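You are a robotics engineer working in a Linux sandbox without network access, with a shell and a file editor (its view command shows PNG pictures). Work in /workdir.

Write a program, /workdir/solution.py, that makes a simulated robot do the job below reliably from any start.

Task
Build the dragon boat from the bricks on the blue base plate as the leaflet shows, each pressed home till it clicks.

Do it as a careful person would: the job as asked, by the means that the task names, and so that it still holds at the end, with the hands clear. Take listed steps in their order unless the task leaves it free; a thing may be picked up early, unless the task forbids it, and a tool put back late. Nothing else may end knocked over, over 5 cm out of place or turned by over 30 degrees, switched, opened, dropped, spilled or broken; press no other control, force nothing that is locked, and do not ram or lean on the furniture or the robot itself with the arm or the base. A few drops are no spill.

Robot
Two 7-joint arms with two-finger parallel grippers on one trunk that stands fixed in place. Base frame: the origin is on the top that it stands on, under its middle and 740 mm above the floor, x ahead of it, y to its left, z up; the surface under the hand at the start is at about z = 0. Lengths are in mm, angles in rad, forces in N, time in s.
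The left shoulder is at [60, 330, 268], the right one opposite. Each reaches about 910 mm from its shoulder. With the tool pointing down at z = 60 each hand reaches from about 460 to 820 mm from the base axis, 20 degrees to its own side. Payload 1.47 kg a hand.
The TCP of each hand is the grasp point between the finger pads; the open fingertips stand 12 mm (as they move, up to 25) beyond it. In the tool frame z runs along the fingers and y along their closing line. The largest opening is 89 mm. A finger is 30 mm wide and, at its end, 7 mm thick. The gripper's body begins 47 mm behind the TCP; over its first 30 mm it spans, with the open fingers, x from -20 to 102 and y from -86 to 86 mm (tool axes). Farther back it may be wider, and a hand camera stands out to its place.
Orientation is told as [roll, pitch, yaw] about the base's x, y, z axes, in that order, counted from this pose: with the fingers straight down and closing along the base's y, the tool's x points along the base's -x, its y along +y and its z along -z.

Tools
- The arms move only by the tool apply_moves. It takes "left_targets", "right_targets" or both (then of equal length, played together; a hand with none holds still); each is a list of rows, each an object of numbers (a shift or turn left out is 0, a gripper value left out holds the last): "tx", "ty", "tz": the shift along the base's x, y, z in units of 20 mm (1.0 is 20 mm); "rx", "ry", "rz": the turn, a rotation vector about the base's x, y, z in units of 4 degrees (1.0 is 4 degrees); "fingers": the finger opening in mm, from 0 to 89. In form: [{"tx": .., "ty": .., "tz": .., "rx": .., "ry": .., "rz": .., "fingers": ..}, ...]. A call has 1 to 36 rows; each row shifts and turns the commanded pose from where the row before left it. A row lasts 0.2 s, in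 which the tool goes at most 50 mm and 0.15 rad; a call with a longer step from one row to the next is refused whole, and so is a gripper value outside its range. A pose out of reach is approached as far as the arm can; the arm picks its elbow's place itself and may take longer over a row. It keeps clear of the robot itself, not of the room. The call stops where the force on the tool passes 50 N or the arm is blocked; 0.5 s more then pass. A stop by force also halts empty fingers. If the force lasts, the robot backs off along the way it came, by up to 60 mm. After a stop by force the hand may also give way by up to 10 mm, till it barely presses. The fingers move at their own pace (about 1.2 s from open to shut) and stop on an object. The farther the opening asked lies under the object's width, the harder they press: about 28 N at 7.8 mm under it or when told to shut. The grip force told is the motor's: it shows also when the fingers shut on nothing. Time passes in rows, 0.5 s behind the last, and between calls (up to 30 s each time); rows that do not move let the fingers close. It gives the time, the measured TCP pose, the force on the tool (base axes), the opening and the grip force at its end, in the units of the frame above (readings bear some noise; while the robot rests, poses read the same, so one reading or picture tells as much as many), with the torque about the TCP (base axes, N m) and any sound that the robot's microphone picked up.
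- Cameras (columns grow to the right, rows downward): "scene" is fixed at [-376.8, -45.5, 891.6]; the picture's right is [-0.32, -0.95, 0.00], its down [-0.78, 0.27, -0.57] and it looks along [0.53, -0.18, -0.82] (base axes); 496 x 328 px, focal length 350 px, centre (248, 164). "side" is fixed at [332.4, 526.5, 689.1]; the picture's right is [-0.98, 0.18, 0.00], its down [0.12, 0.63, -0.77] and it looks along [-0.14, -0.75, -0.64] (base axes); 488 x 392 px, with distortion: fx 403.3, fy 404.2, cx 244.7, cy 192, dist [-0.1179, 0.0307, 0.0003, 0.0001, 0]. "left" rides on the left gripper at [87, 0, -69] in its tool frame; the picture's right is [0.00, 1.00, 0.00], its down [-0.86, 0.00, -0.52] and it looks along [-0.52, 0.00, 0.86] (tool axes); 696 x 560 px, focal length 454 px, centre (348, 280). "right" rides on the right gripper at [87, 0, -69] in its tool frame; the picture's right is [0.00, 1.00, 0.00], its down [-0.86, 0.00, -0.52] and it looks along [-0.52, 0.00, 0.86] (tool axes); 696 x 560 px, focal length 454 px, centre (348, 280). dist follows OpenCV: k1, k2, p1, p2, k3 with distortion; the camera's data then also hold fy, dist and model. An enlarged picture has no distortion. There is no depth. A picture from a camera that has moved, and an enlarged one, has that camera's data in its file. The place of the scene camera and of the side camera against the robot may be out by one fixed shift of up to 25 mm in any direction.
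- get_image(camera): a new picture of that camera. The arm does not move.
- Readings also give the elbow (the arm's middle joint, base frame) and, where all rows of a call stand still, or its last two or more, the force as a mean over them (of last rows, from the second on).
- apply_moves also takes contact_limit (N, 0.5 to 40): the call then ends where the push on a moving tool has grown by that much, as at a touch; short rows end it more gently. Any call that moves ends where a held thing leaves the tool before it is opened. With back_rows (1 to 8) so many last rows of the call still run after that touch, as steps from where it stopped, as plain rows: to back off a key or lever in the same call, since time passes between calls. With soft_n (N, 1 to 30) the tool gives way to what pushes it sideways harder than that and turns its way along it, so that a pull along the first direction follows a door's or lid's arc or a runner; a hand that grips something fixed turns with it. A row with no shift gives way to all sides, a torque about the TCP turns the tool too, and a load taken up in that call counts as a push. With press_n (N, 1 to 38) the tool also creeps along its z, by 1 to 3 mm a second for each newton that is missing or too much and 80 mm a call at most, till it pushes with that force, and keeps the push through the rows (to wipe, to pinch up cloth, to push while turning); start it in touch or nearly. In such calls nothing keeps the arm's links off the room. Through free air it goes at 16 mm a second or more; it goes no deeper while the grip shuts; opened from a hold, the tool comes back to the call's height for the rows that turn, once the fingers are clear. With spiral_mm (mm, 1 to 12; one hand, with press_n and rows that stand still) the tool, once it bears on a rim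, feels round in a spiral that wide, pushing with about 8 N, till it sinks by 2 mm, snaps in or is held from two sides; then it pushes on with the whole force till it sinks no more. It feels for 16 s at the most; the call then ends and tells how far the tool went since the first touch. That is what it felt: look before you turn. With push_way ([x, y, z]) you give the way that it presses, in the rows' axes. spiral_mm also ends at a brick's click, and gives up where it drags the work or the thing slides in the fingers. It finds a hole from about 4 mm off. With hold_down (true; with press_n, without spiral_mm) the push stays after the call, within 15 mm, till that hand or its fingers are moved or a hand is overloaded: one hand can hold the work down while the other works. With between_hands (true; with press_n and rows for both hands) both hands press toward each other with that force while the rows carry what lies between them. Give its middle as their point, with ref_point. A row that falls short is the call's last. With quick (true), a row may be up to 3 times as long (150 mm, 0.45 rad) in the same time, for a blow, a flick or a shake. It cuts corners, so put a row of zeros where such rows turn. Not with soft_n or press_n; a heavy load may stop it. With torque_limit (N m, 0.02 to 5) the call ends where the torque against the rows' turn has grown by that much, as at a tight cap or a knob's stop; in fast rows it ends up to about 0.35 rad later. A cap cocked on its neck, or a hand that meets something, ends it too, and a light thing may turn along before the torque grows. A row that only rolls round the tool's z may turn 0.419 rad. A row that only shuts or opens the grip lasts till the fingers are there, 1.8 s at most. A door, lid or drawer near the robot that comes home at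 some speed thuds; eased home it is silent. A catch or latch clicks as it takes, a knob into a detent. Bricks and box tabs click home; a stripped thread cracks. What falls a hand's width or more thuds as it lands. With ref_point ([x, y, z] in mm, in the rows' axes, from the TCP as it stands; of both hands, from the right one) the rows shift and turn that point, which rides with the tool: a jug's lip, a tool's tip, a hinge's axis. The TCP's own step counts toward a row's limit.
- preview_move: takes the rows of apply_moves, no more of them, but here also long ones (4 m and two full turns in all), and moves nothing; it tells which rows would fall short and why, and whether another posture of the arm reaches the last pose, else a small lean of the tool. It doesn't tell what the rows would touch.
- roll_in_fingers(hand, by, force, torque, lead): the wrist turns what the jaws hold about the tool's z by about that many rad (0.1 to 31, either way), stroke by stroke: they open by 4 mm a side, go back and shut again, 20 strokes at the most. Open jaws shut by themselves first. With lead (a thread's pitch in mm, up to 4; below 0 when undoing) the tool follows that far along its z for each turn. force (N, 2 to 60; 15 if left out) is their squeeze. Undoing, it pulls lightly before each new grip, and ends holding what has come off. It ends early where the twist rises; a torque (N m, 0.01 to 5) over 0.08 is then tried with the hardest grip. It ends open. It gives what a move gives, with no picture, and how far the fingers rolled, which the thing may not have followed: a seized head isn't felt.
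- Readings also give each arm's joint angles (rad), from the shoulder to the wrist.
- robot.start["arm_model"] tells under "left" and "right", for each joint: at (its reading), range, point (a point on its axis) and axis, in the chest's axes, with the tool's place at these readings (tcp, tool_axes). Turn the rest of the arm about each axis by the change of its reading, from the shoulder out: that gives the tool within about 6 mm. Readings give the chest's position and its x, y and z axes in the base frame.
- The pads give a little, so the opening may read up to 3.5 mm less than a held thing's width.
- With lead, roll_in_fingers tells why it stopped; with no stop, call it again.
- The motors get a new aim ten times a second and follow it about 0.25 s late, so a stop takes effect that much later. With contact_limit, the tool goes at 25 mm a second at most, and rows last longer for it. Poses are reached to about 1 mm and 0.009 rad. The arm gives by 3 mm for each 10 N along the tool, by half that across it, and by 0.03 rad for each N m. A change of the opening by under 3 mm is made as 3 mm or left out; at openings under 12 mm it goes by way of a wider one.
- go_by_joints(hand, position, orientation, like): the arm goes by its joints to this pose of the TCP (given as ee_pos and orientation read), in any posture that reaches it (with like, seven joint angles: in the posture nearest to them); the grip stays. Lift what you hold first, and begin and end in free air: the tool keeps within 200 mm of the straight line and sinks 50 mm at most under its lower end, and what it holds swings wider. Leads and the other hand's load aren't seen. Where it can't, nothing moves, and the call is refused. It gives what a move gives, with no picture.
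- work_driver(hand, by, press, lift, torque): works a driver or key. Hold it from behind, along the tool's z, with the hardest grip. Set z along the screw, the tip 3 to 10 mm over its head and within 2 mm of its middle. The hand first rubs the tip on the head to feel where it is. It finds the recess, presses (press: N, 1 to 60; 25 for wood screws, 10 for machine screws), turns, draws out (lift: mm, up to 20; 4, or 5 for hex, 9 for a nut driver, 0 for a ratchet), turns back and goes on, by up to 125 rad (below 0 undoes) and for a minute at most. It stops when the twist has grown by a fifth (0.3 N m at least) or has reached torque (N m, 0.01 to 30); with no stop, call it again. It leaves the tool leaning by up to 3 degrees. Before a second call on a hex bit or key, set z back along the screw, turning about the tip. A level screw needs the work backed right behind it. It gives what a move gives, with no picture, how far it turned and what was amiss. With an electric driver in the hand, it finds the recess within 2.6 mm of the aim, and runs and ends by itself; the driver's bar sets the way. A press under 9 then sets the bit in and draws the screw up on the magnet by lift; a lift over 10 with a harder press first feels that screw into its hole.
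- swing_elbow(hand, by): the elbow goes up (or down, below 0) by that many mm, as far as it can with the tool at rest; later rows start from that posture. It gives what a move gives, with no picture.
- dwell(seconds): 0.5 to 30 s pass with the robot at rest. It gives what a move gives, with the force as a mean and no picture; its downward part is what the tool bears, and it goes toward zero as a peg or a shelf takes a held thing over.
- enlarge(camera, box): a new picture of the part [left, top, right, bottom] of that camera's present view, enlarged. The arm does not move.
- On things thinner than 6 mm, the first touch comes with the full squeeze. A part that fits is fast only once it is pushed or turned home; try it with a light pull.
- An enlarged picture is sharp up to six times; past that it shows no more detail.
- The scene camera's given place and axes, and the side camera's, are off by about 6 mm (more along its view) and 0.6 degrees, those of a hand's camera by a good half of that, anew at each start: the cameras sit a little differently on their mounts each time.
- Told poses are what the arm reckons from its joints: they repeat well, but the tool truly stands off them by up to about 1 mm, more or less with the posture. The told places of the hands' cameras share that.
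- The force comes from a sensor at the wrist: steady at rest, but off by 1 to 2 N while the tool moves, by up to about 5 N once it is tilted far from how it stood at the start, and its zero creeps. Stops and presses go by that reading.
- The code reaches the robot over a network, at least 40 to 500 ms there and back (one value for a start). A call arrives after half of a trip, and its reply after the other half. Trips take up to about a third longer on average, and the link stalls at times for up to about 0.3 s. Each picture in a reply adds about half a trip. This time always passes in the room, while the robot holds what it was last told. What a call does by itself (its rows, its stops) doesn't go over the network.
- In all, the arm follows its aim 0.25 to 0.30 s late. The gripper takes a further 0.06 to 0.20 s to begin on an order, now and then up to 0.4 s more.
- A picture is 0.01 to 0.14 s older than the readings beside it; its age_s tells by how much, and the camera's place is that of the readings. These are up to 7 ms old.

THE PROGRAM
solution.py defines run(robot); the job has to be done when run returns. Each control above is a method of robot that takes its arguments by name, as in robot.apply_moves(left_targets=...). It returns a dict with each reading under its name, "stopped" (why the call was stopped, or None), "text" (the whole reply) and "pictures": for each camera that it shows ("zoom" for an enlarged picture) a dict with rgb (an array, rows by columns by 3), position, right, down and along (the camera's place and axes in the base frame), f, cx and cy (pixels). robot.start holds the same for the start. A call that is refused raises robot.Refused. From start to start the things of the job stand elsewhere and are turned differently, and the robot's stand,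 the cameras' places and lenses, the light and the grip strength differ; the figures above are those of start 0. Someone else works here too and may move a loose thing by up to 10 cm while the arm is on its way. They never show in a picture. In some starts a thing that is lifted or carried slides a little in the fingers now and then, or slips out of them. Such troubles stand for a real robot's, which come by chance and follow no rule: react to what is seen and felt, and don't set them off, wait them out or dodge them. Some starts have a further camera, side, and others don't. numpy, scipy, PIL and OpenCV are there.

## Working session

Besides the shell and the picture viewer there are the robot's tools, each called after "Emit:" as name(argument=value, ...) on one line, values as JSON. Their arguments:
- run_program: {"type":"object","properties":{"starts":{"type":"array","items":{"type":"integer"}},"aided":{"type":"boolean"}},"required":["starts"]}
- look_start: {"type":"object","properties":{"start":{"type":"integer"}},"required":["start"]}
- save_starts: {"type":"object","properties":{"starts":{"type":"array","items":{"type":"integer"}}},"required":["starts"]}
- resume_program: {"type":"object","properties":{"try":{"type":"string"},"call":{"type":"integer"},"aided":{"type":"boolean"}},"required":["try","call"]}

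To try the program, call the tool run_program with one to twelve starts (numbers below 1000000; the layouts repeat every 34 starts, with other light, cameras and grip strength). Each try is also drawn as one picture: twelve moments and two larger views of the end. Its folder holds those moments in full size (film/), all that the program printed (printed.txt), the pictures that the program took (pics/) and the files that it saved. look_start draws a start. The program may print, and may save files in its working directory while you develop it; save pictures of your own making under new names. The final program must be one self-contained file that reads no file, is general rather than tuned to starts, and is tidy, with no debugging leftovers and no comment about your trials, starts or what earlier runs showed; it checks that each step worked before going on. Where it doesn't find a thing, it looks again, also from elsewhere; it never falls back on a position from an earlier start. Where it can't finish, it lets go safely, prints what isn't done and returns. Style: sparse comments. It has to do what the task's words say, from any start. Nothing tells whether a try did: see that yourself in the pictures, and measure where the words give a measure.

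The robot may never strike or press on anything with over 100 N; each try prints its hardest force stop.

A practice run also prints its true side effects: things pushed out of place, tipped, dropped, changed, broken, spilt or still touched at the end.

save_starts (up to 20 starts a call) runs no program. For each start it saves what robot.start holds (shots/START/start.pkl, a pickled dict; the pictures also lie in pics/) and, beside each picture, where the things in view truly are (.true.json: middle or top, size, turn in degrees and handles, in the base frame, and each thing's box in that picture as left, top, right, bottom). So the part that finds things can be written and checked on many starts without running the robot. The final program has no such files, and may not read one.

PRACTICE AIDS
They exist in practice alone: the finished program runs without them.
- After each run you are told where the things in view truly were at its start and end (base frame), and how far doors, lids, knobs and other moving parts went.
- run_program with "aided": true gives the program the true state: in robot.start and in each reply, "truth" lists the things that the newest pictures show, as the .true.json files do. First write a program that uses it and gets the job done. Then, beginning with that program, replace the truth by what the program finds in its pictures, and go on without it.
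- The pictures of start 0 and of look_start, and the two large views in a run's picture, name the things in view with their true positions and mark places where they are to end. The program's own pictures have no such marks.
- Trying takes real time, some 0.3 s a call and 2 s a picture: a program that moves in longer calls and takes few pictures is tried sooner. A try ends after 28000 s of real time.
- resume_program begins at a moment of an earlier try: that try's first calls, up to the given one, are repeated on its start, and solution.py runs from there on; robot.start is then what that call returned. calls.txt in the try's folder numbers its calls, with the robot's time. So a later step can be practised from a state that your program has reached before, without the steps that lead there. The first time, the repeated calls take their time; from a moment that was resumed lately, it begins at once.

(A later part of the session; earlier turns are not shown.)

Emit:
run_program(starts=[137,140,144,147,150,155], aided=true)

```text
start 137: the program ran to its end; ended at 1213 s after 819 calls; force stops 0; side effects: none; picture: runs/043_start137/film.png
truly, at the start (base frame, mm): blue base plate middle [303.0, 55.0, 5.0], turned -90.0 degrees; red two-by-four brick middle [282.0, 280.0, 12.0], turned 103.0 degrees; red two-by-four brick middle [335.0, 424.0, 12.0], turned 73.0 degrees; red two-by-three brick middle [297.0, -148.0, 12.0], turned 86.0 degrees; red two-by-three brick middle [336.0, 529.0, 12.0], turned -140.0 degrees; yellow round brick middle [329.0, 190.0, 12.0], turned 140.0 degrees; brown one-by-six brick middle [206.0, 106.0, 12.0], turned -118.0 degrees; brown one-by-six brick middle [162.0, 202.0, 12.0], turned 1.0 degrees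; green two-by-two sloped brick middle [110.0, -127.0, 12.0], turned 155.0 degrees; green two-by-two brick middle [483.0, -159.0, 12.0], turned -93.0 degrees; green two-by-three brick middle [190.0, -19.0, 12.0], turned 118.0 degrees; orange two-by-two sloped brick middle [208.0, -190.0, 12.0], turned 33.0 degrees; white round brick middle [277.0, 500.0, 12.0], turned -123.0 degrees; white round brick middle [355.0, 341.0, 12.0], turned 36.0 degrees; leaflet middle [571.0, 144.0, 133.0], turned -89.0 degrees
truly, at the end (base frame, mm): blue base plate middle [297.0, 54.0, 5.0], turned -90.0 degrees; red two-by-four brick middle [297.0, 22.0, 18.0], turned 90.0 degrees; red two-by-four brick middle [297.0, 86.0, 18.0], turned -90.0 degrees; red two-by-three brick middle [297.0, -2.0, 37.0], turned -90.0 degrees; red two-by-three brick middle [297.0, 126.0, 37.0], turned 90.0 degrees; yellow round brick middle [297.0, 54.0, 37.0], turned 180.0 degrees; brown one-by-six brick middle [297.0, 94.0, 37.0], turned 0.0 degrees; brown one-by-six brick middle [297.0, 30.0, 37.0], turned 0.0 degrees; green two-by-two sloped brick middle [298.0, 134.0, 56.0], turned -90.0 degrees; green two-by-two brick middle [297.0, -10.0, 57.0], turned -90.0 degrees; green two-by-three brick middle [297.0, -18.0, 76.0], turned 90.0 degrees; orange two-by-two sloped brick middle [452.0, 83.0, 6.0], turned 103.0 degrees; white round brick middle [277.0, 500.0, 12.0], turned -123.0 degrees; white round brick middle [355.0, 341.0, 12.0], turned 36.0 degrees
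After 0 bricks: the brick slipped out of the fingers.
After 2 bricks: the fingers did not get the brick.
After 2 bricks: the brick slipped out of the fingers.
After 3 bricks: the brick slipped out of the fingers.
After 8 bricks: the brick slipped out of the fingers.
After 9 bricks: the brick slipped out of the fingers.
After 10 bricks: the brick slipped out of the fingers.
After 10 bricks: no hand can take up the fallen brick.
After 10 bricks: no hand can take up the fallen brick.
After 10 bricks: no hand can take up the fallen brick.
After 10 bricks: no hand can take up the fallen brick.
After 10 bricks: no hand can take up the fallen brick.
After 10 bricks: no hand can take up the fallen brick.
After 10 bricks: no hand can take up the fallen brick.
After 10 bricks: no hand can take up the fallen brick.
After 10 bricks: no hand can take up the fallen brick.
After 10 bricks: no hand can take up the fallen brick.
After 10 bricks: no hand can take up the fallen brick.
After 10 bricks: no hand can take up the fallen brick.
After 10 bricks: no hand can take up the fallen brick.
After 10 bricks: no hand can take up the fallen brick.
After 10 bricks: no hand can take up the fallen brick.
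After 10 bricks: no hand can take up the fallen brick.
After 10 bricks: no hand can take up the fallen brick.
After 10 bricks: no hand can take up the fallen brick.
After 10 bricks: no hand can take up the fallen brick.
Not finished. Not set in: orange slope, white round, white round. Set in but not clicked home: 0.

start 140: the program ran to its end; ended at 1582 s after 865 calls; force stops 0; side effects: none; picture: runs/043_start140/film.png
truly, at the start (base frame, mm): blue base plate middle [328.0, 37.0, 5.0], turned -125.0 degrees; red two-by-four brick middle [377.0, 406.0, 12.0], turned 173.0 degrees; red two-by-four brick middle [379.0, 285.0, 12.0], turned -33.0 degrees; red two-by-three brick middle [243.0, -142.0, 12.0], turned 82.0 degrees; red two-by-three brick middle [298.0, 196.0, 12.0], turned -101.0 degrees; yellow round brick middle [69.0, 50.0, 12.0], turned 169.0 degrees; brown one-by-six brick middle [219.0, -261.0, 12.0], turned 133.0 degrees; brown one-by-six brick middle [210.0, 278.0, 12.0], turned -71.0 degrees; green two-by-two sloped brick middle [401.0, -116.0, 12.0], turned 100.0 degrees; green two-by-two brick middle [315.0, -206.0, 12.0], turned 34.0 degrees; green two-by-three brick middle [85.0, -113.0, 12.0], turned 175.0 degrees; orange two-by-two sloped brick middle [44.0, -167.0, 12.0], turned -162.0 degrees; white round brick middle [215.0, 356.0, 12.0], turned 157.0 degrees; white round brick middle [251.0, 192.0, 12.0], turned 28.0 degrees; leaflet middle [546.0, 35.0, 133.0], turned -93.0 degrees
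truly, at the end (base frame, mm): blue base plate middle [298.0, 35.0, 5.0], turned 90.0 degrees; red two-by-four brick middle [298.0, 67.0, 18.0], turned -90.0 degrees; red two-by-four brick middle [298.0, 3.0, 18.0], turned 90.0 degrees; red two-by-three brick middle [90.0, -429.0, 12.0], turned -65.0 degrees; red two-by-three brick middle [298.0, 91.0, 37.0], turned -90.0 degrees; yellow round brick middle [298.0, 35.0, 38.0], turned 0.0 degrees; brown one-by-six brick middle [219.0, -261.0, 12.0], turned 133.0 degrees; brown one-by-six brick middle [210.0, 278.0, 12.0], turned -71.0 degrees; green two-by-two sloped brick middle [401.0, -116.0, 12.0], turned 100.0 degrees; green two-by-two brick middle [315.0, -206.0, 12.0], turned 34.0 degrees; green two-by-three brick middle [85.0, -113.0, 12.0], turned 175.0 degrees; orange two-by-two sloped brick middle [44.0, -167.0, 12.0], turned -162.0 degrees; white round brick middle [215.0, 356.0, 12.0], turned 157.0 degrees; white round brick middle [251.0, 192.0, 12.0], turned 28.0 degrees
After 2 bricks: the brick slipped out of the fingers.
After 4 bricks: the brick slipped out of the fingers.
After 4 bricks: the brick is not to be seen.
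After 4 bricks: the plate is not where it was.
Not finished. Not set in: yellow round, brown one-by-six, brown one-by-six, green slope, green two-by-two, green two-by-three, orange slope, white round, white round. Set in but not clicked home: 1.

start 144: the program ran to its end; ended at 3252 s after 1540 calls; force stops 0; side effects: none; picture: runs/043_start144/film.png
truly, at the start (base frame, mm): blue base plate middle [355.0, -21.0, 5.0], turned 126.0 degrees; red two-by-four brick middle [352.0, 209.0, 12.0], turned 152.0 degrees; red two-by-four brick middle [114.0, 236.0, 12.0], turned -146.0 degrees; red two-by-three brick middle [526.0, -333.0, 12.0], turned -178.0 degrees; red two-by-three brick middle [182.0, 157.0, 12.0], turned 70.0 degrees; yellow round brick middle [208.0, -283.0, 12.0], turned -158.0 degrees; brown one-by-six brick middle [268.0, -528.0, 12.0], turned -143.0 degrees; brown one-by-six brick middle [122.0, -46.0, 12.0], turned -10.0 degrees; green two-by-two sloped brick middle [213.0, -407.0, 12.0], turned 68.0 degrees; green two-by-two brick middle [218.0, -82.0, 12.0], turned 127.0 degrees; green two-by-three brick middle [274.0, -275.0, 12.0], turned -61.0 degrees; orange two-by-two sloped brick middle [157.0, 6.0, 12.0], turned -78.0 degrees; white round brick middle [392.0, 136.0, 12.0], turned -82.0 degrees; white round brick middle [222.0, 257.0, 12.0], turned -21.0 degrees; leaflet middle [586.0, -58.0, 133.0], turned -90.0 degrees
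truly, at the end (base frame, mm): blue base plate middle [355.0, -21.0, 5.0], turned 126.0 degrees; red two-by-four brick middle [370.0, -44.0, 22.0], turned 127.0 degrees; red two-by-four brick middle [114.0, 236.0, 12.0], turned -146.0 degrees; red two-by-three brick middle [526.0, -333.0, 12.0], turned -178.0 degrees; red two-by-three brick middle [182.0, 157.0, 12.0], turned 70.0 degrees; yellow round brick middle [208.0, -283.0, 12.0], turned -158.0 degrees; brown one-by-six brick middle [268.0, -528.0, 12.0], turned -143.0 degrees; brown one-by-six brick middle [122.0, -46.0, 12.0], turned -10.0 degrees; green two-by-two sloped brick middle [213.0, -407.0, 12.0], turned 68.0 degrees; green two-by-two brick middle [218.0, -82.0, 12.0], turned 127.0 degrees; green two-by-three brick middle [274.0, -275.0, 12.0], turned -61.0 degrees; orange two-by-two sloped brick middle [157.0, 6.0, 12.0], turned -78.0 degrees; white round brick middle [392.0, 136.0, 12.0], turned -82.0 degrees; white round brick middle [222.0, 257.0, 12.0], turned -21.0 degrees
After 0 bricks: the brick slipped out of the fingers.
After 0 bricks: the brick is not as it was seen before.
After 0 bricks: the brick is not as it was seen before.
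After 0 bricks: the brick is not as it was seen before.
After 0 bricks: the brick is not as it was seen before.
After 0 bricks: the brick is not as it was seen before.
After 0 bricks: the brick is not as it was seen before.
After 0 bricks: the brick is not as it was seen before.
After 0 bricks: the brick is not as it was seen before.
After 0 bricks: the brick is not as it was seen before.
After 0 bricks: the brick is not as it was seen before.
After 0 bricks: the brick is not as it was seen before.
After 0 bricks: the brick is not as it was seen before.
After 0 bricks: the brick is not as it was seen before.
After 0 bricks: the brick is not as it was seen before.
After 0 bricks: the brick is not as it was seen before.
After 0 bricks: the brick is not as it was seen before.
After 0 bricks: the brick is not as it was seen before.
After 0 bricks: the brick is not as it was seen before.
After 0 bricks: the brick is not as it was seen before.
Not finished. Not set in: red two-by-four, red two-by-four, red two-by-three, red two-by-three, yellow round, brown one-by-six, brown one-by-six, green slope, green two-by-two, green two-by-three, orange slope, white round, white round. Set in but not clicked home: 0.

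start 147: the program ran to its end; ended at 799 s after 597 calls; force stops 0; side effects: none; picture: runs/043_start147/film.png
truly, at the start (base frame, mm): blue base plate middle [337.0, 30.0, 5.0], turned -54.0 degrees; red two-by-four brick middle [166.0, 456.0, 12.0], turned -112.0 degrees; red two-by-four brick middle [326.0, 428.0, 12.0], turned -74.0 degrees; red two-by-three brick middle [213.0, 193.0, 12.0], turned 65.0 degrees; red two-by-three brick middle [428.0, 363.0, 12.0], turned -86.0 degrees; yellow round brick middle [277.0, 198.0, 12.0], turned -45.0 degrees; brown one-by-six brick middle [342.0, 256.0, 12.0], turned -2.0 degrees; brown one-by-six brick middle [350.0, 545.0, 12.0], turned 10.0 degrees; green two-by-two sloped brick middle [436.0, -154.0, 12.0], turned 7.0 degrees; green two-by-two brick middle [207.0, 122.0, 12.0], turned 96.0 degrees; green two-by-three brick middle [292.0, -223.0, 12.0], turned 5.0 degrees; orange two-by-two sloped brick middle [383.0, 190.0, 12.0], turned -119.0 degrees; white round brick middle [238.0, 327.0, 12.0], turned -60.0 degrees; white round brick middle [165.0, 536.0, 12.0], turned -39.0 degrees; leaflet middle [584.0, 250.0, 133.0], turned -90.0 degrees
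truly, at the end (base frame, mm): blue base plate middle [306.0, 451.0, 5.0], turned -2.0 degrees; red two-by-four brick middle [274.0, 452.0, 18.0], turned 178.0 degrees; red two-by-four brick middle [338.0, 450.0, 18.0], turned 178.0 degrees; red two-by-three brick middle [250.0, 452.0, 37.0], turned 178.0 degrees; red two-by-three brick middle [378.0, 449.0, 37.0], turned -2.0 degrees; yellow round brick middle [304.0, 726.0, 12.0], turned -60.0 degrees; brown one-by-six brick middle [342.0, 256.0, 12.0], turned -2.0 degrees; brown one-by-six brick middle [350.0, 545.0, 12.0], turned 10.0 degrees; green two-by-two sloped brick middle [436.0, -154.0, 12.0], turned 7.0 degrees; green two-by-two brick middle [204.0, 124.0, 12.0], turned 96.0 degrees; green two-by-three brick middle [292.0, -223.0, 12.0], turned 5.0 degrees; orange two-by-two sloped brick middle [383.0, 225.0, 12.0], turned -93.0 degrees; white round brick middle [238.0, 327.0, 12.0], turned -60.0 degrees; white round brick middle [165.0, 536.0, 12.0], turned -39.0 degrees
After 4 bricks: the brick slipped out of the fingers.
After 4 bricks: the brick is not as it was seen before.
After 4 bricks: the brick is not as it was seen before.
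After 4 bricks: the hand did not get there.
After 4 bricks: the brick is not as it was seen before.
After 4 bricks: the plate is not where it was.
Not finished. Not set in: yellow round, brown one-by-six, brown one-by-six, green slope, green two-by-two, green two-by-three, orange slope, white round, white round. Set in but not clicked home: 1.

start 150: the program ran to its end; ended at 520 s after 377 calls; force stops 0; side effects: none; picture: runs/043_start150/film.png
truly, at the start (base frame, mm): blue base plate middle [259.0, 80.0, 5.0], turned 2.0 degrees; red two-by-four brick middle [268.0, 463.0, 12.0], turned -91.0 degrees; red two-by-four brick middle [418.0, 433.0, 12.0], turned -150.0 degrees; red two-by-three brick middle [29.0, 94.0, 12.0], turned 166.0 degrees; red two-by-three brick middle [98.0, 200.0, 12.0], turned 124.0 degrees; yellow round brick middle [463.0, -213.0, 12.0], turned -108.0 degrees; brown one-by-six brick middle [156.0, -198.0, 12.0], turned -63.0 degrees; brown one-by-six brick middle [364.0, 539.0, 12.0], turned 0.0 degrees; green two-by-two sloped brick middle [202.0, -40.0, 12.0], turned 154.0 degrees; green two-by-two brick middle [285.0, -190.0, 12.0], turned 163.0 degrees; green two-by-three brick middle [243.0, -257.0, 12.0], turned 14.0 degrees; orange two-by-two sloped brick middle [401.0, 285.0, 12.0], turned 77.0 degrees; white round brick middle [288.0, 294.0, 12.0], turned 87.0 degrees; white round brick middle [245.0, 251.0, 12.0], turned 143.0 degrees; leaflet middle [546.0, 57.0, 133.0], turned -89.0 degrees
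truly, at the end (base frame, mm): blue base plate middle [333.0, 6.0, 5.0], turned 39.0 degrees; red two-by-four brick middle [357.0, 26.0, 18.0], turned -141.0 degrees; red two-by-four brick middle [308.0, -15.0, 18.0], turned 39.0 degrees; red two-by-three brick middle [277.0, -40.0, 37.0], turned -141.0 degrees; red two-by-three brick middle [376.0, 41.0, 37.0], turned 39.0 degrees; yellow round brick middle [341.0, -30.0, 26.0], turned -103.0 degrees; brown one-by-six brick middle [156.0, -198.0, 12.0], turned -63.0 degrees; brown one-by-six brick middle [364.0, 539.0, 12.0], turned 0.0 degrees; green two-by-two sloped brick middle [202.0, -40.0, 12.0], turned 154.0 degrees; green two-by-two brick middle [285.0, -190.0, 12.0], turned 163.0 degrees; green two-by-three brick middle [243.0, -257.0, 12.0], turned 14.0 degrees; orange two-by-two sloped brick middle [401.0, 285.0, 12.0], turned 77.0 degrees; white round brick middle [288.0, 294.0, 12.0], turned 87.0 degrees; white round brick middle [245.0, 251.0, 12.0], turned 143.0 degrees
After 2 bricks: the brick slipped out of the fingers.
After 4 bricks: the brick slipped out of the fingers.
After 4 bricks: the plate is not where it was.
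After 4 bricks: no hand can bring the brick to its place.
After 4 bricks: no hand can bring the brick to its place.
After 4 bricks: no hand can bring the brick to its place.
After 4 bricks: no hand can bring the brick to its place.
After 4 bricks: no hand can bring the brick to its place.
After 4 bricks: no hand can bring the brick to its place.
After 4 bricks: no hand can bring the brick to its place.
After 4 bricks: no hand can bring the brick to its place.
After 4 bricks: no hand can bring the brick to its place.
After 4 bricks: no hand can bring the brick to its place.
After 4 bricks: no hand can bring the brick to its place.
After 4 bricks: no hand can bring the brick to its place.
After 4 bricks: no hand can bring the brick to its place.
After 4 bricks: no hand can bring the brick to its place.
Not finished. Not set in: yellow round, brown one-by-six, brown one-by-six, green slope, green two-by-two, green two-by-three, orange slope, white round, white round. Set in but not clicked home: 0.

start 155: the program ran to its end; ended at 2251 s after 1295 calls; force stops 0; side effects: none; picture: runs/043_start155/film.png
truly, at the start (base frame, mm): blue base plate middle [443.0, 137.0, 5.0], turned -111.0 degrees; red two-by-four brick middle [719.0, 511.0, 12.0], turned 126.0 degrees; red two-by-four brick middle [731.0, 375.0, 12.0], turned -155.0 degrees; red two-by-three brick middle [281.0, 11.0, 12.0], turned 119.0 degrees; red two-by-three brick middle [266.0, 360.0, 12.0], turned -165.0 degrees; yellow round brick middle [98.0, -135.0, 12.0], turned -150.0 degrees; brown one-by-six brick middle [236.0, 97.0, 12.0], turned 140.0 degrees; brown one-by-six brick middle [514.0, 330.0, 12.0], turned 98.0 degrees; green two-by-two sloped brick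 middle [168.0, 294.0, 12.0], turned 24.0 degrees; green two-by-two brick middle [191.0, 69.0, 12.0], turned 43.0 degrees; green two-by-three brick middle [189.0, -43.0, 12.0], turned -18.0 degrees; orange two-by-two sloped brick middle [47.0, 131.0, 12.0], turned 158.0 degrees; white round brick middle [430.0, 367.0, 12.0], turned 162.0 degrees; white round brick middle [641.0, 312.0, 12.0], turned 48.0 degrees; leaflet middle [596.0, -4.0, 133.0], turned -135.0 degrees
truly, at the end (base frame, mm): blue base plate middle [438.0, 139.0, 5.0], turned -111.0 degrees; red two-by-four brick middle [426.0, 109.0, 18.0], turned 69.0 degrees; red two-by-four brick middle [449.0, 169.0, 18.0], turned 69.0 degrees; red two-by-three brick middle [464.0, 206.0, 37.0], turned 69.0 degrees; red two-by-three brick middle [417.0, 87.0, 37.0], turned -111.0 degrees; yellow round brick middle [438.0, 139.0, 37.0], turned -21.0 degrees; brown one-by-six brick middle [429.0, 117.0, 37.0], turned -21.0 degrees; brown one-by-six brick middle [452.0, 176.0, 37.0], turned -21.0 degrees; green two-by-two sloped brick middle [467.0, 214.0, 57.0], turned -111.0 degrees; green two-by-two brick middle [415.0, 79.0, 56.0], turned -21.0 degrees; green two-by-three brick middle [412.0, 72.0, 76.0], turned 69.0 degrees; orange two-by-two sloped brick middle [420.0, 94.0, 95.0], turned 69.0 degrees; white round brick middle [478.0, 81.0, 8.0], turned 129.0 degrees; white round brick middle [404.0, 75.0, 95.0], turned 126.0 degrees
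After 7 bricks: the brick is not as it was seen before.
After 7 bricks: the fingers did not get the brick.
After 7 bricks: the fingers did not get the brick.
After 8 bricks: the brick slipped out of the fingers.
After 9 bricks: the brick slipped out of the fingers.
After 9 bricks: the brick is not as it was seen before.
After 9 bricks: the brick is not as it was seen before.
After 10 bricks: the brick is not as it was seen before.
After 10 bricks: the brick slipped out of the fingers.
After 11 bricks: the brick slipped out of the fingers.
After 12 bricks: the brick slipped out of the fingers.
After 12 bricks: no hand can take up the fallen brick.
After 12 bricks: no hand can take up the fallen brick.
After 12 bricks: no hand can take up the fallen brick.
After 12 bricks: no hand can take up the fallen brick.
After 12 bricks: no hand can take up the fallen brick.
After 12 bricks: no hand can take up the fallen brick.
After 12 bricks: no hand can take up the fallen brick.
After 12 bricks: no hand can take up the fallen brick.
After 12 bricks: no hand can take up the fallen brick.
After 12 bricks: no hand can take up the fallen brick.
After 12 bricks: no hand can take up the fallen brick.
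After 12 bricks: no hand can take up the fallen brick.
After 12 bricks: no hand can take up the fallen brick.
After 12 bricks: no hand can take up the fallen brick.
After 12 bricks: no hand can take up the fallen brick.
After 12 bricks: no hand can take up the fallen brick.
After 12 bricks: no hand can take up the fallen brick.
After 12 bricks: no hand can take up the fallen brick.
After 12 bricks: no hand can take up the fallen brick.
Not finished. Not set in: white round. Set in but not clicked home: 0.
```

```bash
cd /workdir && cat lg2.sh && for s in 137 140; do echo "=== $s"; ./lg2.sh runs/043_start$s/log.txt | cut -c1-220 | head -90; done
```

```text
#!/bin/bash
# only the unusual lines
grep -e TROUBLE   -e BLOCKED -e GONE -e pop -e thud -e SEAT -e RELAY -e TURN -e 'STARTED at [1-9]' -e failed -e 'descent stopped' -e sticks -e END -e moved -e INJECT -e GAUGE -e OVER "$@" | tr -s ' ' | cut -c1-${W:-150}
=== 137
INJECT red two-by-four [336.5 424.5 106.9]
TROUBLE the brick slipped out of the fingers
TROUBLE the fingers did not get the brick
INJECT red two-by-three [304.7 109.5 134.6]
TROUBLE the brick slipped out of the fingers
TURN red two-by-three right 9.28 47.80 [ 296.68 193.52 36.78 -25.85 -132.07 -10.45] [ 397.99 -339.9 46.14 -177.69 0. 28.72] (array([ 0. , -0.42, -0.91
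INJECT red two-by-three [303.2 7.1 134.1]
TROUBLE the brick slipped out of the fingers
TURN red two-by-three left 0.78 47.80 [ 301.66 -1.55 61.55 0.72 -179.96 -3.28] [ 367.34 621.58 44.11 -173.42 -46.47 -2.57] (array([ 0., 0., -1.]), arr
SEAT brown one-by-six 1
SEAT green slope 1
 ! left apply_moves t=732 ['heard: click, pop'] [305.8 138.6 53.4] 46.40
SEAT red two-by-three 1
INJECT green two-by-two [ 483.3 -158.6 107.9]
TROUBLE the brick slipped out of the fingers
INJECT green two-by-three [193.1 -25.9 107.1]
 ! left apply_moves t=879 ['heard: thud'] [193.2 -26.3 107. ] 38.90
TROUBLE the brick slipped out of the fingers
INJECT orange slope [300.4 17. 192. ]
TROUBLE the brick slipped out of the fingers
TROUBLE no hand can take up the fallen brick
TROUBLE no hand can take up the fallen brick
TROUBLE no hand can take up the fallen brick
TROUBLE no hand can take up the fallen brick
TROUBLE no hand can take up the fallen brick
TROUBLE no hand can take up the fallen brick
TROUBLE no hand can take up the fallen brick
TROUBLE no hand can take up the fallen brick
TROUBLE no hand can take up the fallen brick
TROUBLE no hand can take up the fallen brick
TROUBLE no hand can take up the fallen brick
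TROUBLE no hand can take up the fallen brick
TROUBLE no hand can take up the fallen brick
TROUBLE no hand can take up the fallen brick
TROUBLE no hand can take up the fallen brick
TROUBLE no hand can take up the fallen brick
TROUBLE no hand can take up the fallen brick
TROUBLE no hand can take up the fallen brick
TROUBLE no hand can take up the fallen brick
END 10 Counter() [('white round', array([356., 345.])), ('white round', array([278., 503.]))]
=== 140
STARTED at 1
INJECT red two-by-three [ 245.5 -126.1 107.2]
TROUBLE the brick slipped out of the fingers
TROUBLE the brick slipped out of the fingers
TROUBLE the brick is not to be seen
REFUSED the robot refused a move: it found no way there; nothing moved [ 0.4 -0.78 0.21 1.05 0.18 1.88 0.1 ] [ 0.39 -0.78 0.21 1.05 0.19 1.88 0.1 ] [ 
REFUSED the robot refused a move: it found no way there; nothing moved [ 2.17 -0.66 0.04 1.14 0.16 1.9 -0.03] [ 2.24 -0.66 0.05 1.13 0.11 1.9 0. ] [ 1
 ! right go_by_joints t=922 ['heard: pop, thud, thud, thud'] stopped (right hand): the held thing left the tool; the commanded pose is now the measure
BLOCKED the arm was stopped on its way: stopped (right hand): the held thing left the tool; the commanded pose is now the measured one [ 2.8 -0.3 0. 1
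TURN yellow round right 3.34 31.80 [ 342.32 -479.28 59.01 175.62 -20.8 -9.43] [ 305.07 34.2 43.84 -149.13 -99.65 -1.49] (array([ 0., 0., -1.]), array(
SEAT red two-by-three 1
 dump 109 platemoved
TROUBLE the plate is not where it was
SEAT red two-by-three 1
SEAT red two-by-four 1
SEAT red two-by-three 1
SEAT red two-by-three 1
SEAT red two-by-four 1
SEAT red two-by-three 1
SEAT red two-by-three 1
SEAT red two-by-four 1
SEAT red two-by-three 1
SEAT red two-by-three 1
SEAT red two-by-four 1
SEAT red two-by-three 1
SEAT red two-by-three 1
SEAT red two-by-four 1
SEAT red two-by-three 1
SEAT red two-by-three 1
END 4 Counter({'pop': 1, 'click': 0}) [('brown one-by-six', array([213., 278.])), ('green two-by-three', array([ 86., -111.])), ('green two-by-two', a
```

```bash
cd /workdir && cat src/j_turn.py src/m_plan.py src/l_search.py
```

```text
def turns_left(shape, down):
    """How often a brick that lies with one of its own directions down must be taken and turned to stand upright."""
    if down[2] < -0.9:
        return 0
    return 2 if down[2] > 0.9 or (shape.half[0] > 40 and abs(down[1]) > 0.7) else 1


def closings(shape, down):
    """The lines along which a lying brick can be gripped: line, width, points for the pads to bear on, and how many will do."""
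    if shape.form == "round":
        lines = [turn(Z * roll) @ unit(np.cross(down, Z)) for roll in (0, -0.4, 0.4)] if norm(down[:2]) > 0.15 else circle(8)[:4]
        found = [(line, 2 * shape.half[0], np.arange(1, TALL)[:, None] * Z, 18) for line in lines]
    else:
        xs, ys = (span(half - 1, 2) for half in shape.half)
        side = grid(xs, [0], np.arange(1, TALL, 2))
        found = [(X, 2 * shape.half[0], grid([0], ys, np.arange(1, LIP if shape.form == "slope" else TALL, 2)), 45),
                 (Y, 2 * shape.half[1], side[(side @ shape.planes[:, :3].T + shape.planes[:, 3]).max(1) < 0], 50)]
    found.append((Z, TALL + STUD_TALL, shape.studs * [1, 1, 0.5], 2))
    return [each for each in found if each[1] < 70 and abs(each[0] @ down) < 0.6]


def tippings(shape, line):
    """Ways to let go of a brick held along a level line: what points down then, what once it lies, and the risk."""
    first = X if abs(line[2]) > 0.5 else -Z
    downs = np.array([turn(line * angle) @ first for angle in np.arange(72) * np.pi / 36])
    heights = ((shape.outline - ([-2.5, 0, 9.5] if shape.form == "slope" else [0, 0, 11.5])) @ downs.T).max(0)
    if shape.form == "round" and first is X:
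        return [(down, down, 0.0) for down in downs[::9]]
    found = []
    for rest in range(72):
        climbs = {way: (np.diff(heights[(rest + way * np.arange(20)) % 72]) > 0).argmin() for way in (1, -1)}
        if min(climbs.values()) > 0 and rest_near(shape, resting(shape, downs[rest]))[2, :3] @ downs[rest] < -0.998:
            found.append((downs[rest], downs[rest], 0.0))
            for way, climb in climbs.items():
                for count in range(climb - 2, 1, -2):
                    tipped = (rest + way * count) % 72
                    risk = 0.25 * count + 0.5 * (heights[tipped] - heights[rest]) + 6 / (climb - count)
                    found.append((downs[tipped], downs[rest], risk))
    return found


def lean_cost(axes):
    """What speaks against a tool that points so, given in the room's axes."""
    lean = np.arctan2(axes[2, 0], -axes[2, 2])
    return 2 * abs(lean) + 6 * max(0, lean - 0.7) + 10 * max(0, -lean - 0.3)


def turning_grips(brick, blocks):
    """Ways to take a brick however it lies, each with a way to let it go that brings it nearer to standing upright."""
    shape, at, found = brick.shape, brick.at, []
    left = 3 if brick.propped else turns_left(shape, -at[2, :3])
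    shifts = moves_of(grid(span(48, 4), [0], span(42, 2)))
    for line, width, core, enough in closings(shape, -at[2, :3]):
        hand, tip = hand_spheres(width + 15), tip_reach(width)
        hand = np.r_[hand, hand_spheres(width)[:12]]
        releases = [each for each in tippings(shape, line) if turns_left(shape, each[1]) <= left]
        for side, lean in grid([1, -1], np.arange(-0.6, 1.5, 0.1)):
            across = side * line
            along = turn(across * lean) @ unit(across * (across @ at[2, :3]) - at[2, :3])
            centre = pose(core.mean(0), np.c_[np.cross(across, along), across, along])
            on_pad = np.abs(carry(inverse(centre), core) - shifts[:, None, :3, 3] - Z * (tip - 13)) < [12, 1, 9.5]
            shares = np.minimum(1, on_pad.all(2).sum(1) / enough)
            reaches = carry(inverse(centre), shape.corners)[:, 2].min() - shifts[:, 2, 3]
            tools, shares = (values[(shares > 0.3) & (reaches > -40)] for values in (centre @ shifts, shares))
            spheres = carry_spheres(tools[:, None], hand)
            room = gaps(spheres, [(inverse(at) @ frame, *size) for frame, *size in blocks + [TABLE]], 20)
            for down, rest, risk in releases if len(tools) else []:
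                level = resting(shape, down)
                least = np.minimum(room, (carry(level, spheres[..., :3])[..., 2] - hand[:, 3]).min(1))
                costs = np.where(least > 1.5, 3 * (1 - shares) + 4 * np.exp(-least.clip(0) / 2.5), np.inf)
                tool, turns = tools[costs.argmin()], turns_left(shape, rest)
                cost = costs.min() + lean_cost(at @ tool) + lean_cost(level @ tool) + risk
                if np.isfinite(cost):
                    found.append(Grip(tool, width, cost + 20 * turns + 10 * (turns == left), tipping=(down, rest)))
    return found


PICK_BACK, PLACE_BACK, HOVER = 70.0, 75.0, 12.0


def gape(grip):
    """The opening with which the fingers come down round a brick."""
    return min(89, grip.width + (4 if grip.by_stud else 15))


class Plan:
    """An arm, the posture it begins in, and its grip on a brick at a pose."""

    def __init__(self, cost=np.inf, arm=None, brick=None, grip=None, at=None, posture=None):
        self.cost, self.arm, self.brick, self.grip, self.at, self.posture = cost, arm, brick, grip, at, posture


def cheapest(plans):
    return min(plans, key=lambda plan: plan.cost, default=Plan())


def ranked(plans, count):
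    return sorted(plans, key=lambda plan: plan.cost)[:count]


def least_leaning(options):
    """The plans that options(leans) gives, with more and more lean as long as that may pay."""
    found = []
    for leans in LEANS:
        if cheapest(found).cost > 6 * abs(leans[0]) + 2:
            found += options(leans)
    return found


class Planner(Searcher):
    """Chooses arms, grips and postures."""

    def weigh(self, arm, plans, blocks, back, opening):
        """Add to each plan the cost of getting the hand there; keep those that can be done."""
        for width in {opening(plan.grip) for plan in plans}:
            group = [plan for plan in plans if opening(plan.grip) == width]
            tools = np.array([plan.at @ plan.grip.tool for plan in group])
            for plan, cost, posture in zip(group, *arm.approaches(tools, blocks, width, back, arm.load is not None)):
                plan.cost, plan.posture = plan.cost + cost + self.penalty(arm, posture), posture
        return [plan for plan in plans if np.isfinite(plan.cost)]

    def placings(self, step, grips, arms=None):
        """Ways to reach a brick's place in the model with the grips."""
        at, found = shifted(self.plate @ step.at, Z * 2), []
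        for arm in arms or self.arms:
            plans = [Plan(grip.cost, arm, None, grip, at) for grip in grips]
            found += self.weigh(arm, plans, self.blocks(arm, level=step.at[2, 3]), PLACE_BACK, lambda grip: grip.width + 2)
        return found

    def pickings(self, arm, brick, offers, poses=None):
        """Ways to take a brick by the grips of the offered plans."""
        plans = [Plan(offer.cost, arm, brick, offer.grip, at)
                 for at in poses or variants(brick.shape, brick.at) for offer in offers]
        return self.weigh(arm, plans, self.blocks(arm, skip=brick), PICK_BACK, gape)

    def difficulty(self, plate):
        """How hard each move of the whole build is with the plate at a pose."""
        costs, before, self.plate = [], self.plate, plate
        for entry in LEAFLET:
            step = Step(entry, self.done)
            costs.append(cheapest(least_leaning(lambda leans: self.placings(step, step.grips(leans)))).cost)
            self.done.append(step)
            if step.overhung:
                costs.append(cheapest(self.placings(step, step.pinches())).cost)
            for pressed in step.on if step.overhung else [step] * step.weak:
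                costs.append(cheapest(least_leaning(lambda leans: self.placings(pressed, pressed.presses(leans)))).cost)
        self.plate, self.done = before, []
        return np.array(costs)

    def choose_berth(self):
        """Head the boat the way that is easier to build; a plate that lies too near a column is to be slid off a little."""
        def easiest(moves):
            options = [(self.difficulty(move @ plate), plate, move) for move in moves for plate in variants(PLATE, self.plate)]
            return min(options, key=lambda option: option[0].clip(0, 100).sum())

        def crowding(move):
            spine = carry(move @ self.plate, span(88, 88)[:, None] * X)
            met = sum(gaps(dots(carry(brick.at, brick.shape.outline)), part_blocks(PLATE, move @ self.plate)).min() < 3
                      for brick in self.loose)
            return np.exp(-norm(spine[:, None] - posts) / 60).sum() * (1 + 0.3 * met)

        posts = [0 * Z] + [arm.chain.shoulder * [1, 1, 0] for arm in self.arms]
        costs, plate, move = easiest([HOME])
        if costs.max() > 8.5:
            moves = moves_of(circle(12) * 28, span(0.3, 0.3)[:, None] * Z, self.plate[:3, 3])
            costs, plate, move = easiest([HOME] + sorted(moves, key=crowding)[:3])
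        self.plate, self.berth = plate, move @ plate
        note("berth", vec(inverse(plate) @ self.berth), costs.max())

    def direct_plan(self, step, bricks):
        """The best way for one arm to take one of the bricks straight to its place."""
        def options(leans):
            offers = {arm: ranked(self.placings(step, step.grips(leans), [arm]), 8) for arm in self.arms}
            return [plan for arm in self.arms for brick in bricks for plan in self.pickings(arm, brick, offers[arm])]

        return cheapest(least_leaning(options))

    def downs(self, arm, brick, grip, arms):
        """Ways to set a brick down on a free spot that the arms reach with ease."""
        spots = carry(self.leaflet, grid(span(480, 40), np.arange(-560, -170, 40.0), [0]))
        blocks = self.blocks(arm, skip=brick) + stand_blocks(arm.chain.shoulder)
        room = gaps(dots(spots + Z * 15), blocks, 150) - norm(brick.shape.half) - 32
        reaches = [norm(spots[:, :2] - each.chain.shoulder[:2]) for each in arms]
        awkward = sum(((reach - 430) / 200) ** 2 for reach in reaches) + np.exp(-room / 20) + 100 * (room < 0)
        awkward += 4 * (spots[:, 0] < 130)
        level = resting(brick.shape, grip.tipping[0]) if grip.tipping else HOME
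        poses = [flat(*spot[:2], HOVER, yaw) @ level for spot in spots[np.argsort(awkward)[:10]] for yaw in np.arange(12) * np.pi / 6]
        return self.pickings(arm, brick, [Plan(0.0, grip=grip)], poses)

    def relay_plan(self, step, bricks):
        """The best way to move one of the bricks to where it can be taken to its place: a picking and a setting down."""
        def takes(leans):
            offers = [Plan(grip.cost, grip=grip) for grip in body_grips(step.shape, 0 * Z, leans, 66, 4.0)]
            return [plan for arm in self.arms for brick in bricks for plan in self.pickings(arm, brick, offers)]

        offers = least_leaning(lambda leans: self.placings(step, step.grips(leans)))
        placer = cheapest(offers).arm
        offers = ranked([offer for offer in offers if offer.arm is placer], 2)
        for take in ranked(least_leaning(takes), 4) if offers else []:
            for down in ranked(self.downs(take.arm, take.brick, take.grip, (take.arm, placer)), 12):
                again = cheapest(self.pickings(placer, take.brick, offers, variants(step.shape, shifted(down.at, -Z * HOVER))))
                if again.cost < offers[0].cost + 2.5:
                    take.cost += down.cost + again.cost
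                    return take, down
        return Plan(), None

    def turnings(self, brick, at, count=None):
        """Ways to take a fallen brick that lies at a pose, so that it can be set down nearer to upright."""
        near = MAST + self.room() + [each for part in self.parts(brick) for each in part_blocks(*part)]
        offers = [Plan(grip.cost, grip=grip) for grip in turning_grips(Brick(brick.name, at), near)]
        return ranked(offers, count)

    def turn_plan(self, brick):
        """The best way to take up a fallen brick and set it down again: a picking and a setting down."""
        offers = self.turnings(brick, brick.at)
        best, downs = Plan(), []
        for take in ranked([plan for arm in self.arms for plan in self.pickings(arm, brick, offers, [brick.at])], 40):
            if take.cost < best.cost - 1.5:
                found = self.downs(take.arm, brick, take.grip, [take.arm])
                take.cost += cheapest(found).cost
                if take.cost < best.cost:
                    best, downs = take, ranked(found, 50)
        if downs and turns_left(brick.shape, best.grip.tipping[1]):
            rests_after = [resting(brick.shape, best.grip.tipping[1], down.at) for down in downs]
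            offers = self.turnings(brick, rests_after[0], 10)
            for down, at in zip(downs, rests_after):
                down.cost += min(99, *[cheapest(self.pickings(arm, brick, offers, [at])).cost for arm in self.arms])
        return best, cheapest(downs)


LOOKS = 14


def room_round(shape, at, growth):
    return carry(at, shape.middle + (shape.outline - shape.middle) * growth)


def load_points(arm):
    return room_round(arm.load.shape, arm.tool @ arm.held, 1.25)


def around(points, border):
    return (np.reshape(points, (-1, 1, 3)) + circle(8) * border).reshape(-1, 3)


def nearest_variant(shape, at, like):
    return min(variants(shape, at), key=lambda variant: norm(turn_of(inverse(like) @ variant)))


class Searcher(Scene):
    """Finds the leaflet, the plate and the bricks, and keeps track of them."""

    lead, plate_known = None, False

    def find_room(self):
        """The leaflet stands against the wall, so its pose tells where the room is."""
        zone = grid([330, 450, 570, 690], span(400, 100), [0, 250])
        weights = np.ones(len(zone))
        self.leaflet, match = max((find_leaflet(self.look(arm)) for arm in self.arms), key=lambda found: found[1])
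        note("leaflet", vec(self.leaflet), match)
        for _ in range(8):
            if match > 0.8:
                return
            self.leaflet = None
            arm = self.look_out(zone, weights, self.arms)
            if arm:
                view = self.look(arm)
                weights[view.shows(zone, 60)] *= 0.5
                self.leaflet, match = find_leaflet(view)
                note("leaflet", vec(self.leaflet), match)
        self.leaflet = None
        raise Trouble("the leaflet is not to be seen")

    def on_table(self, view):
        """Which pixels show the table's top, or what lies on it."""
        outline = carry(self.leaflet, grid(span(660, 30), np.arange(-680, 110, 30), [0]))
        outline = view.project(outline[view.local(outline)[:, 2] > 40]).clip(-4000, 4000).astype(np.int32)
        mask = np.zeros(view.size[::-1], np.uint8)
        if len(outline):
            cv2.fillConvexPoly(mask, cv2.convexHull(outline), 1)
        return view.clear() & (mask > 0)

    def lacking(self):
        have = self.loose + [arm.load for arm in self.arms if arm.load]
        return Counter(entry[0] for entry in self.todo()) - Counter(brick.name for brick in have)

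    def search(self):
        """Look from one place after another till the plate and all loose bricks are known."""
        stands = [each for arm in self.arms for each in stand_blocks(arm.chain.shoulder)]
        cells = carry(self.leaflet, grid(span(640, 30), np.arange(-660, 70, 30.0), [10]))
        cells = cells[gaps(dots(cells), self.room() + MAST + stands) > 8]
        cells = cells[np.minimum(*[norm(cells[:, :2] - arm.chain.shoulder[:2]) for arm in self.arms]) < 820]
        weights = np.ones(len(cells))
        if self.lead is not None:
            weights = 0.01 + np.exp(-(norm((cells - self.lead)[:, :2]) / 130) ** 2)
        for _ in range(LOOKS):
            unused = [arm for arm in self.arms if arm.table is None]
            if self.plate_known and not self.lacking() and not unused:
                self.lead = None
                return
            try:
                arm = self.look_out(cells, weights, unused or self.arms)
            except Blocked as trouble:
                note("BLOCKED", trouble, self.goal[1])
                self.barred.append(self.goal)
                continue
            if arm:
                view = self.look(arm)
                weights[view.shows(cells, 25, 15)] *= 0.06
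                for middle in self.scan(arm, view):
                    weights += 3 * weights.mean() * (norm(cells - middle) < 50)
        if not self.plate_known:
            raise Trouble("the plate is not to be seen")
        if self.todo() and self.todo()[0][0] not in [brick.name for brick in self.loose + [arm.load for arm in self.arms if arm.load]]:
            raise Trouble("the brick is not to be seen")

    def scan(self, arm, view):
        """Look closely at all in a view that may be what is lacking; gives the places that stayed unclear."""
        table = self.on_table(view)
        arm.table = np.median(view.rgb[table], axis=0) if table.sum() > 20000 else arm.table
        dump(view, arm, "out")
        if arm.table is None:
            return []
        labels, unclear = paints(view, arm.table), []
        for brick in list(self.loose):
            inside = cover(view, [(brick.shape, brick.at)], 4)
            if view.shows(room_round(brick.shape, brick.at, 1.3), 10, 10).all():
                if (labels[inside] < 0).mean() > 0.95:
                    note("GONE", brick.name, vec(brick.at))
                    self.loose.remove(brick)
        patches = blobs(view, table & (labels == COLOURS.index("blue")))
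        if sum(area for area, _, _ in patches) > 3000:
            outline = np.concatenate([outline for _, middle, outline in patches if norm(middle - patches[0][1]) < 180])
            if not self.find_plate(arm, self.look(arm, around(outline, 45)), outline):
                unclear.append(outline.mean(0))
        for colour in sorted({SHAPES[name].colour for name in self.lacking()}):
            for blob in blobs(view, table & (evidence(view, labels, colour, self.parts(), 7) > 0))[:6]:
                if blob[0] < (900 if colour == "white" else 7000) and any(SHAPES[name].colour == colour for name in self.lacking()):
                    if not self.study(arm, self.look(arm, around(blob[2], 30)), colour, blob[1]):
                        unclear.append(blob[1])
        return unclear

    def find_plate(self, arm, view, outline):
        """Fit the plate, with what is built on it, to the blue in a view."""
        dump(view, arm, "zoomplate")
        signs = evidence(view, paints(view, arm.table), "blue", [], 0)
        middle = (outline.min(0) + outline.max(0)) / 2
        options = [(PLATE, flat(*middle[:2], 0, yaw)) for yaw in np.arange(0, np.pi, 0.04)]
        at = max(matches(view, signs, (0, middle, outline), options), key=lambda found: found[0])[1]
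        at = at if self.plate is None else nearest_variant(PLATE, at, self.plate)
        fits = [settle(view, self.built, variant, radius=4, slack=(9, 9, 0.3, 0.002, 0.002, 0.1), spin=0.04)
                for variant in variants(PLATE, at)]
        at, agreement, _ = fits[fits[1][1] > fits[0][1] + 0.08 and len(self.done) > 0]
        whole = view.shows(carry(at, PLATE.studs), 2).mean() > 0.8
        note("plate", vec(at), [round(fit[1], 2) for fit in fits], fill(view, signs, PLATE, at), whole)
        if agreement > 0.6 and whole and fill(view, signs, PLATE, at)[1] < 0.08:
            self.plate, self.plate_known = flat(*at[:2, 3], 0, yaw_of(at)), True
        return self.plate_known

    def ground(self):
        """What a fallen brick may lie on, but for the table: the model and the feet of the columns."""
        model = self.parts()[:len(self.built) * (self.plate is not None)]
        feet = [stand_blocks(arm.chain.shoulder)[1] for arm in self.arms]
        return feet + [each for shape, at in model for each in part_blocks(shape, at, True)]

    def identify(self, arm, view, colour, middle, expected=None):
        """The brick of a colour that a close view shows near a point, or None."""
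        if self.plate_known and norm((self.plate[:3, 3] - middle)[:2]) < 150:
            if view.shows(carry(self.plate, PLATE.studs)).sum() > 12:
                self.fit_model(arm, view)
        others = self.parts(expected)
        signs = evidence(view, paints(view, arm.table), colour, others, 1.5)
        middle = view.on_level(view.project(middle), 12)
        patches = [blob for blob in blobs(view, signs > 0) if norm(blob[2] - middle).min() < 25 or norm(blob[1] - middle) < 45]
        names = sorted({name for name, *_ in self.todo() if SHAPES[name].colour == colour})
        if not patches or not names:
            return None
        fits = lying_fits(view, signs, patches[0], names, others)
        if expected and expected.propped:
            fit = shaken(view, expected.shape, expected.at, others, (4, 3, 2, 1.2, 0.6))
            fits.append(judged(view, signs, expected.name, *fit, 1.15))
        elif expected:
            fit = settle_lying(view, expected.shape, expected.at, others, 6, 0.12)
            fits.append(judged(view, signs, expected.name, *fit, 1.15))
        best = max(fits, key=lambda brick: brick.score, default=None)
        ground = self.ground()
        if best and not best.propped:
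            raised = landed(view, best.shape, best.at, ground)
            if raised[2, 3] > best.at[2, 3] + 3:
                best = judged(view, signs, best.name, *shaken(view, best.shape, raised, others, (1.0, 0.6, 0.3)))
        near = ground + [each for shape, at in others for each in part_blocks(shape, at)]
        crowded = gaps(dots(patches[0][2]), near + self.room()).min() < 15
        if (crowded or self.lead is not None) and (best is None or best.agreement < (0.72 if crowded else 0.6) or best.score <= 0):
            names = [name for name in names if name in self.lacking() or expected]
            fits = tumbled_fits(view, signs, patches[0], names, others, ground) + [best] * (best is not None)
            best = max(fits, key=lambda brick: brick.score * (1 if brick.propped else 1.2), default=None)
        note("  fits", *[f"{b.name} t{np.degrees(tilt_of(b.at)):.0f} z{b.middle[2]:.0f} {b.score:.0f} a{b.agreement:.2f};" for b in sorted(fits + [best] * (best is not None and best not in fits), key=lambda b: -b.score)[:3]])
        return best if best and best.score > 0 and best.agreement > 0.58 else None

    def study(self, arm, view, colour, middle):
        """Add the bricks of a colour that lie near a point; tells whether there were any."""
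        dump(view, arm, "zoom")
        for count in range(3):
            brick = self.identify(arm, view, colour, middle)
            if brick is None or view.shows(carry(brick.at, brick.shape.outline), 2).mean() < 0.8:
                break
            self.loose = [each for each in self.loose if norm(each.middle - brick.middle) > 14] + [brick]
            note("found", brick.name, vec(brick.at), brick.agreement)
        return count > 0

    def check_brick(self, arm, brick):
        """Look again, from close by, before the fingers go down."""
        view = self.look(arm, room_round(brick.shape, brick.at, 1.6))
        found = self.identify(arm, view, brick.shape.colour, brick.middle, brick)
        if found and found.name == brick.name:
            at = nearest_variant(brick.shape, found.at, brick.at)
            change = inverse(brick.at) @ at
            note("brick", vec(change), found.agreement)
            if norm(change[:3, 3]) < 10 and norm(turn_of(change)) < 0.3:
                brick.at = at
                return
        dump(view, arm, "moved")
        self.loose = [each for each in self.loose + [found] if each and each is not brick]
        self.lead = brick.middle
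        raise Trouble("the brick is not as it was seen before")

    def check_load(self, arm, view=None):
        """See how the held brick sits in the fingers."""
        view = view or arm.look(load_points(arm))
        shape, before = arm.load.shape, view.tool @ arm.held
        slack = (5, 5, 5, 0.02, 0.02, 0.03) if arm.width > 12 else (2, 2, 0.03, 0.001, 0.001, 1e-4)
        fits = [settle(view, [(shape, HOME)], before, radius=radius, slack=slack) for radius in (0, 1.5)]
        if max(fit[1] for fit in fits) < 0.65 and arm.width > 12:
            shifts, turns = grid(span(9, 1), [0], span(9, 1)), span(0.3, 0.05)[:, None] * Y
            moves = inverse(arm.held) @ moves_of(shifts, turns, Z * 20) @ arm.held
            wide, _ = sweep(view, [(shape, HOME)], before, moves, blur_mm=0.8)
            fits.append(settle(view, [(shape, HOME)], wide, radius=1, slack=slack))
        at, agreement, _ = max(fits, key=lambda fit: fit[1] + 0.03 * (fit is fits[0]))
        change = vec(inverse(view.tool) @ at @ inverse(arm.held))
        arm.held = inverse(view.tool) @ at
        note("load" if agreement > 0.62 and norm(change[:3]) < 2 else "LOAD", change, agreement, arm.opening)
        if agreement < 0.62: keep(view, arm, self, None)

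    def fit_model(self, arm, view):
        """Fit the plate near where it was; its studs would also fit one row off, its blue would not."""
        others = [] if arm.load is None else [(arm.load.shape, view.tool @ arm.held)]
        others += [(brick.shape, brick.at) for brick in self.loose if brick.at[2, 3] > 3]
        signs = evidence(view, paints(view, arm.table), "blue", [], 0)
        at = self.plate
        for radius in (7, 1.5):
            at, agreement, _ = settle(view, self.built, at, others, radius)
            rivals = [at @ pose(PITCH * way) for way in (0 * X, X, -X, Y, -Y)]
            blue = np.array([signs[cover(view, [(PLATE, rival)])].sum() for rival in rivals]) / view.scale(at[:3, 3]) ** 2
            note("model", vec(inverse(self.plate) @ at), agreement, blue[1:].max() - blue[0])
            if blue.max() < blue[0] + 500:
                if agreement > 0.5:
                    self.plate = flat(*at[:3, 3], yaw_of(at))
                return agreement > 0.5
            at = rivals[blue.argmax()]
        return False

    def check_model(self, arm):
        view = self.look(arm)
        if not self.fit_model(arm, view):
            dump(view, arm, "platemoved")
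            self.lead, self.plate_known = self.plate[:3, 3], False
            raise Trouble("the plate is not where it was")
        return view

    def agreements(self, view, steps):
        """How well each brick of the model agrees with a view; None for one that is hardly in sight."""
        found = {}
        for step in steps:
            others = [(shape, self.plate @ at) for shape, at in self.built if at is not step.at]
            _, agreement, count = refine(view, [(step.shape, HOME)], self.plate @ step.at, (0.3, 0.3, 0.3, 0.01, 0.01, 0.01),
                                         others, reaches=(1.0, 0.8))
            found[step] = agreement if count > 40 else None
        note("agreements", *["-" if a is None else f"{a:.2f}" for a in found.values()])
        return found
```

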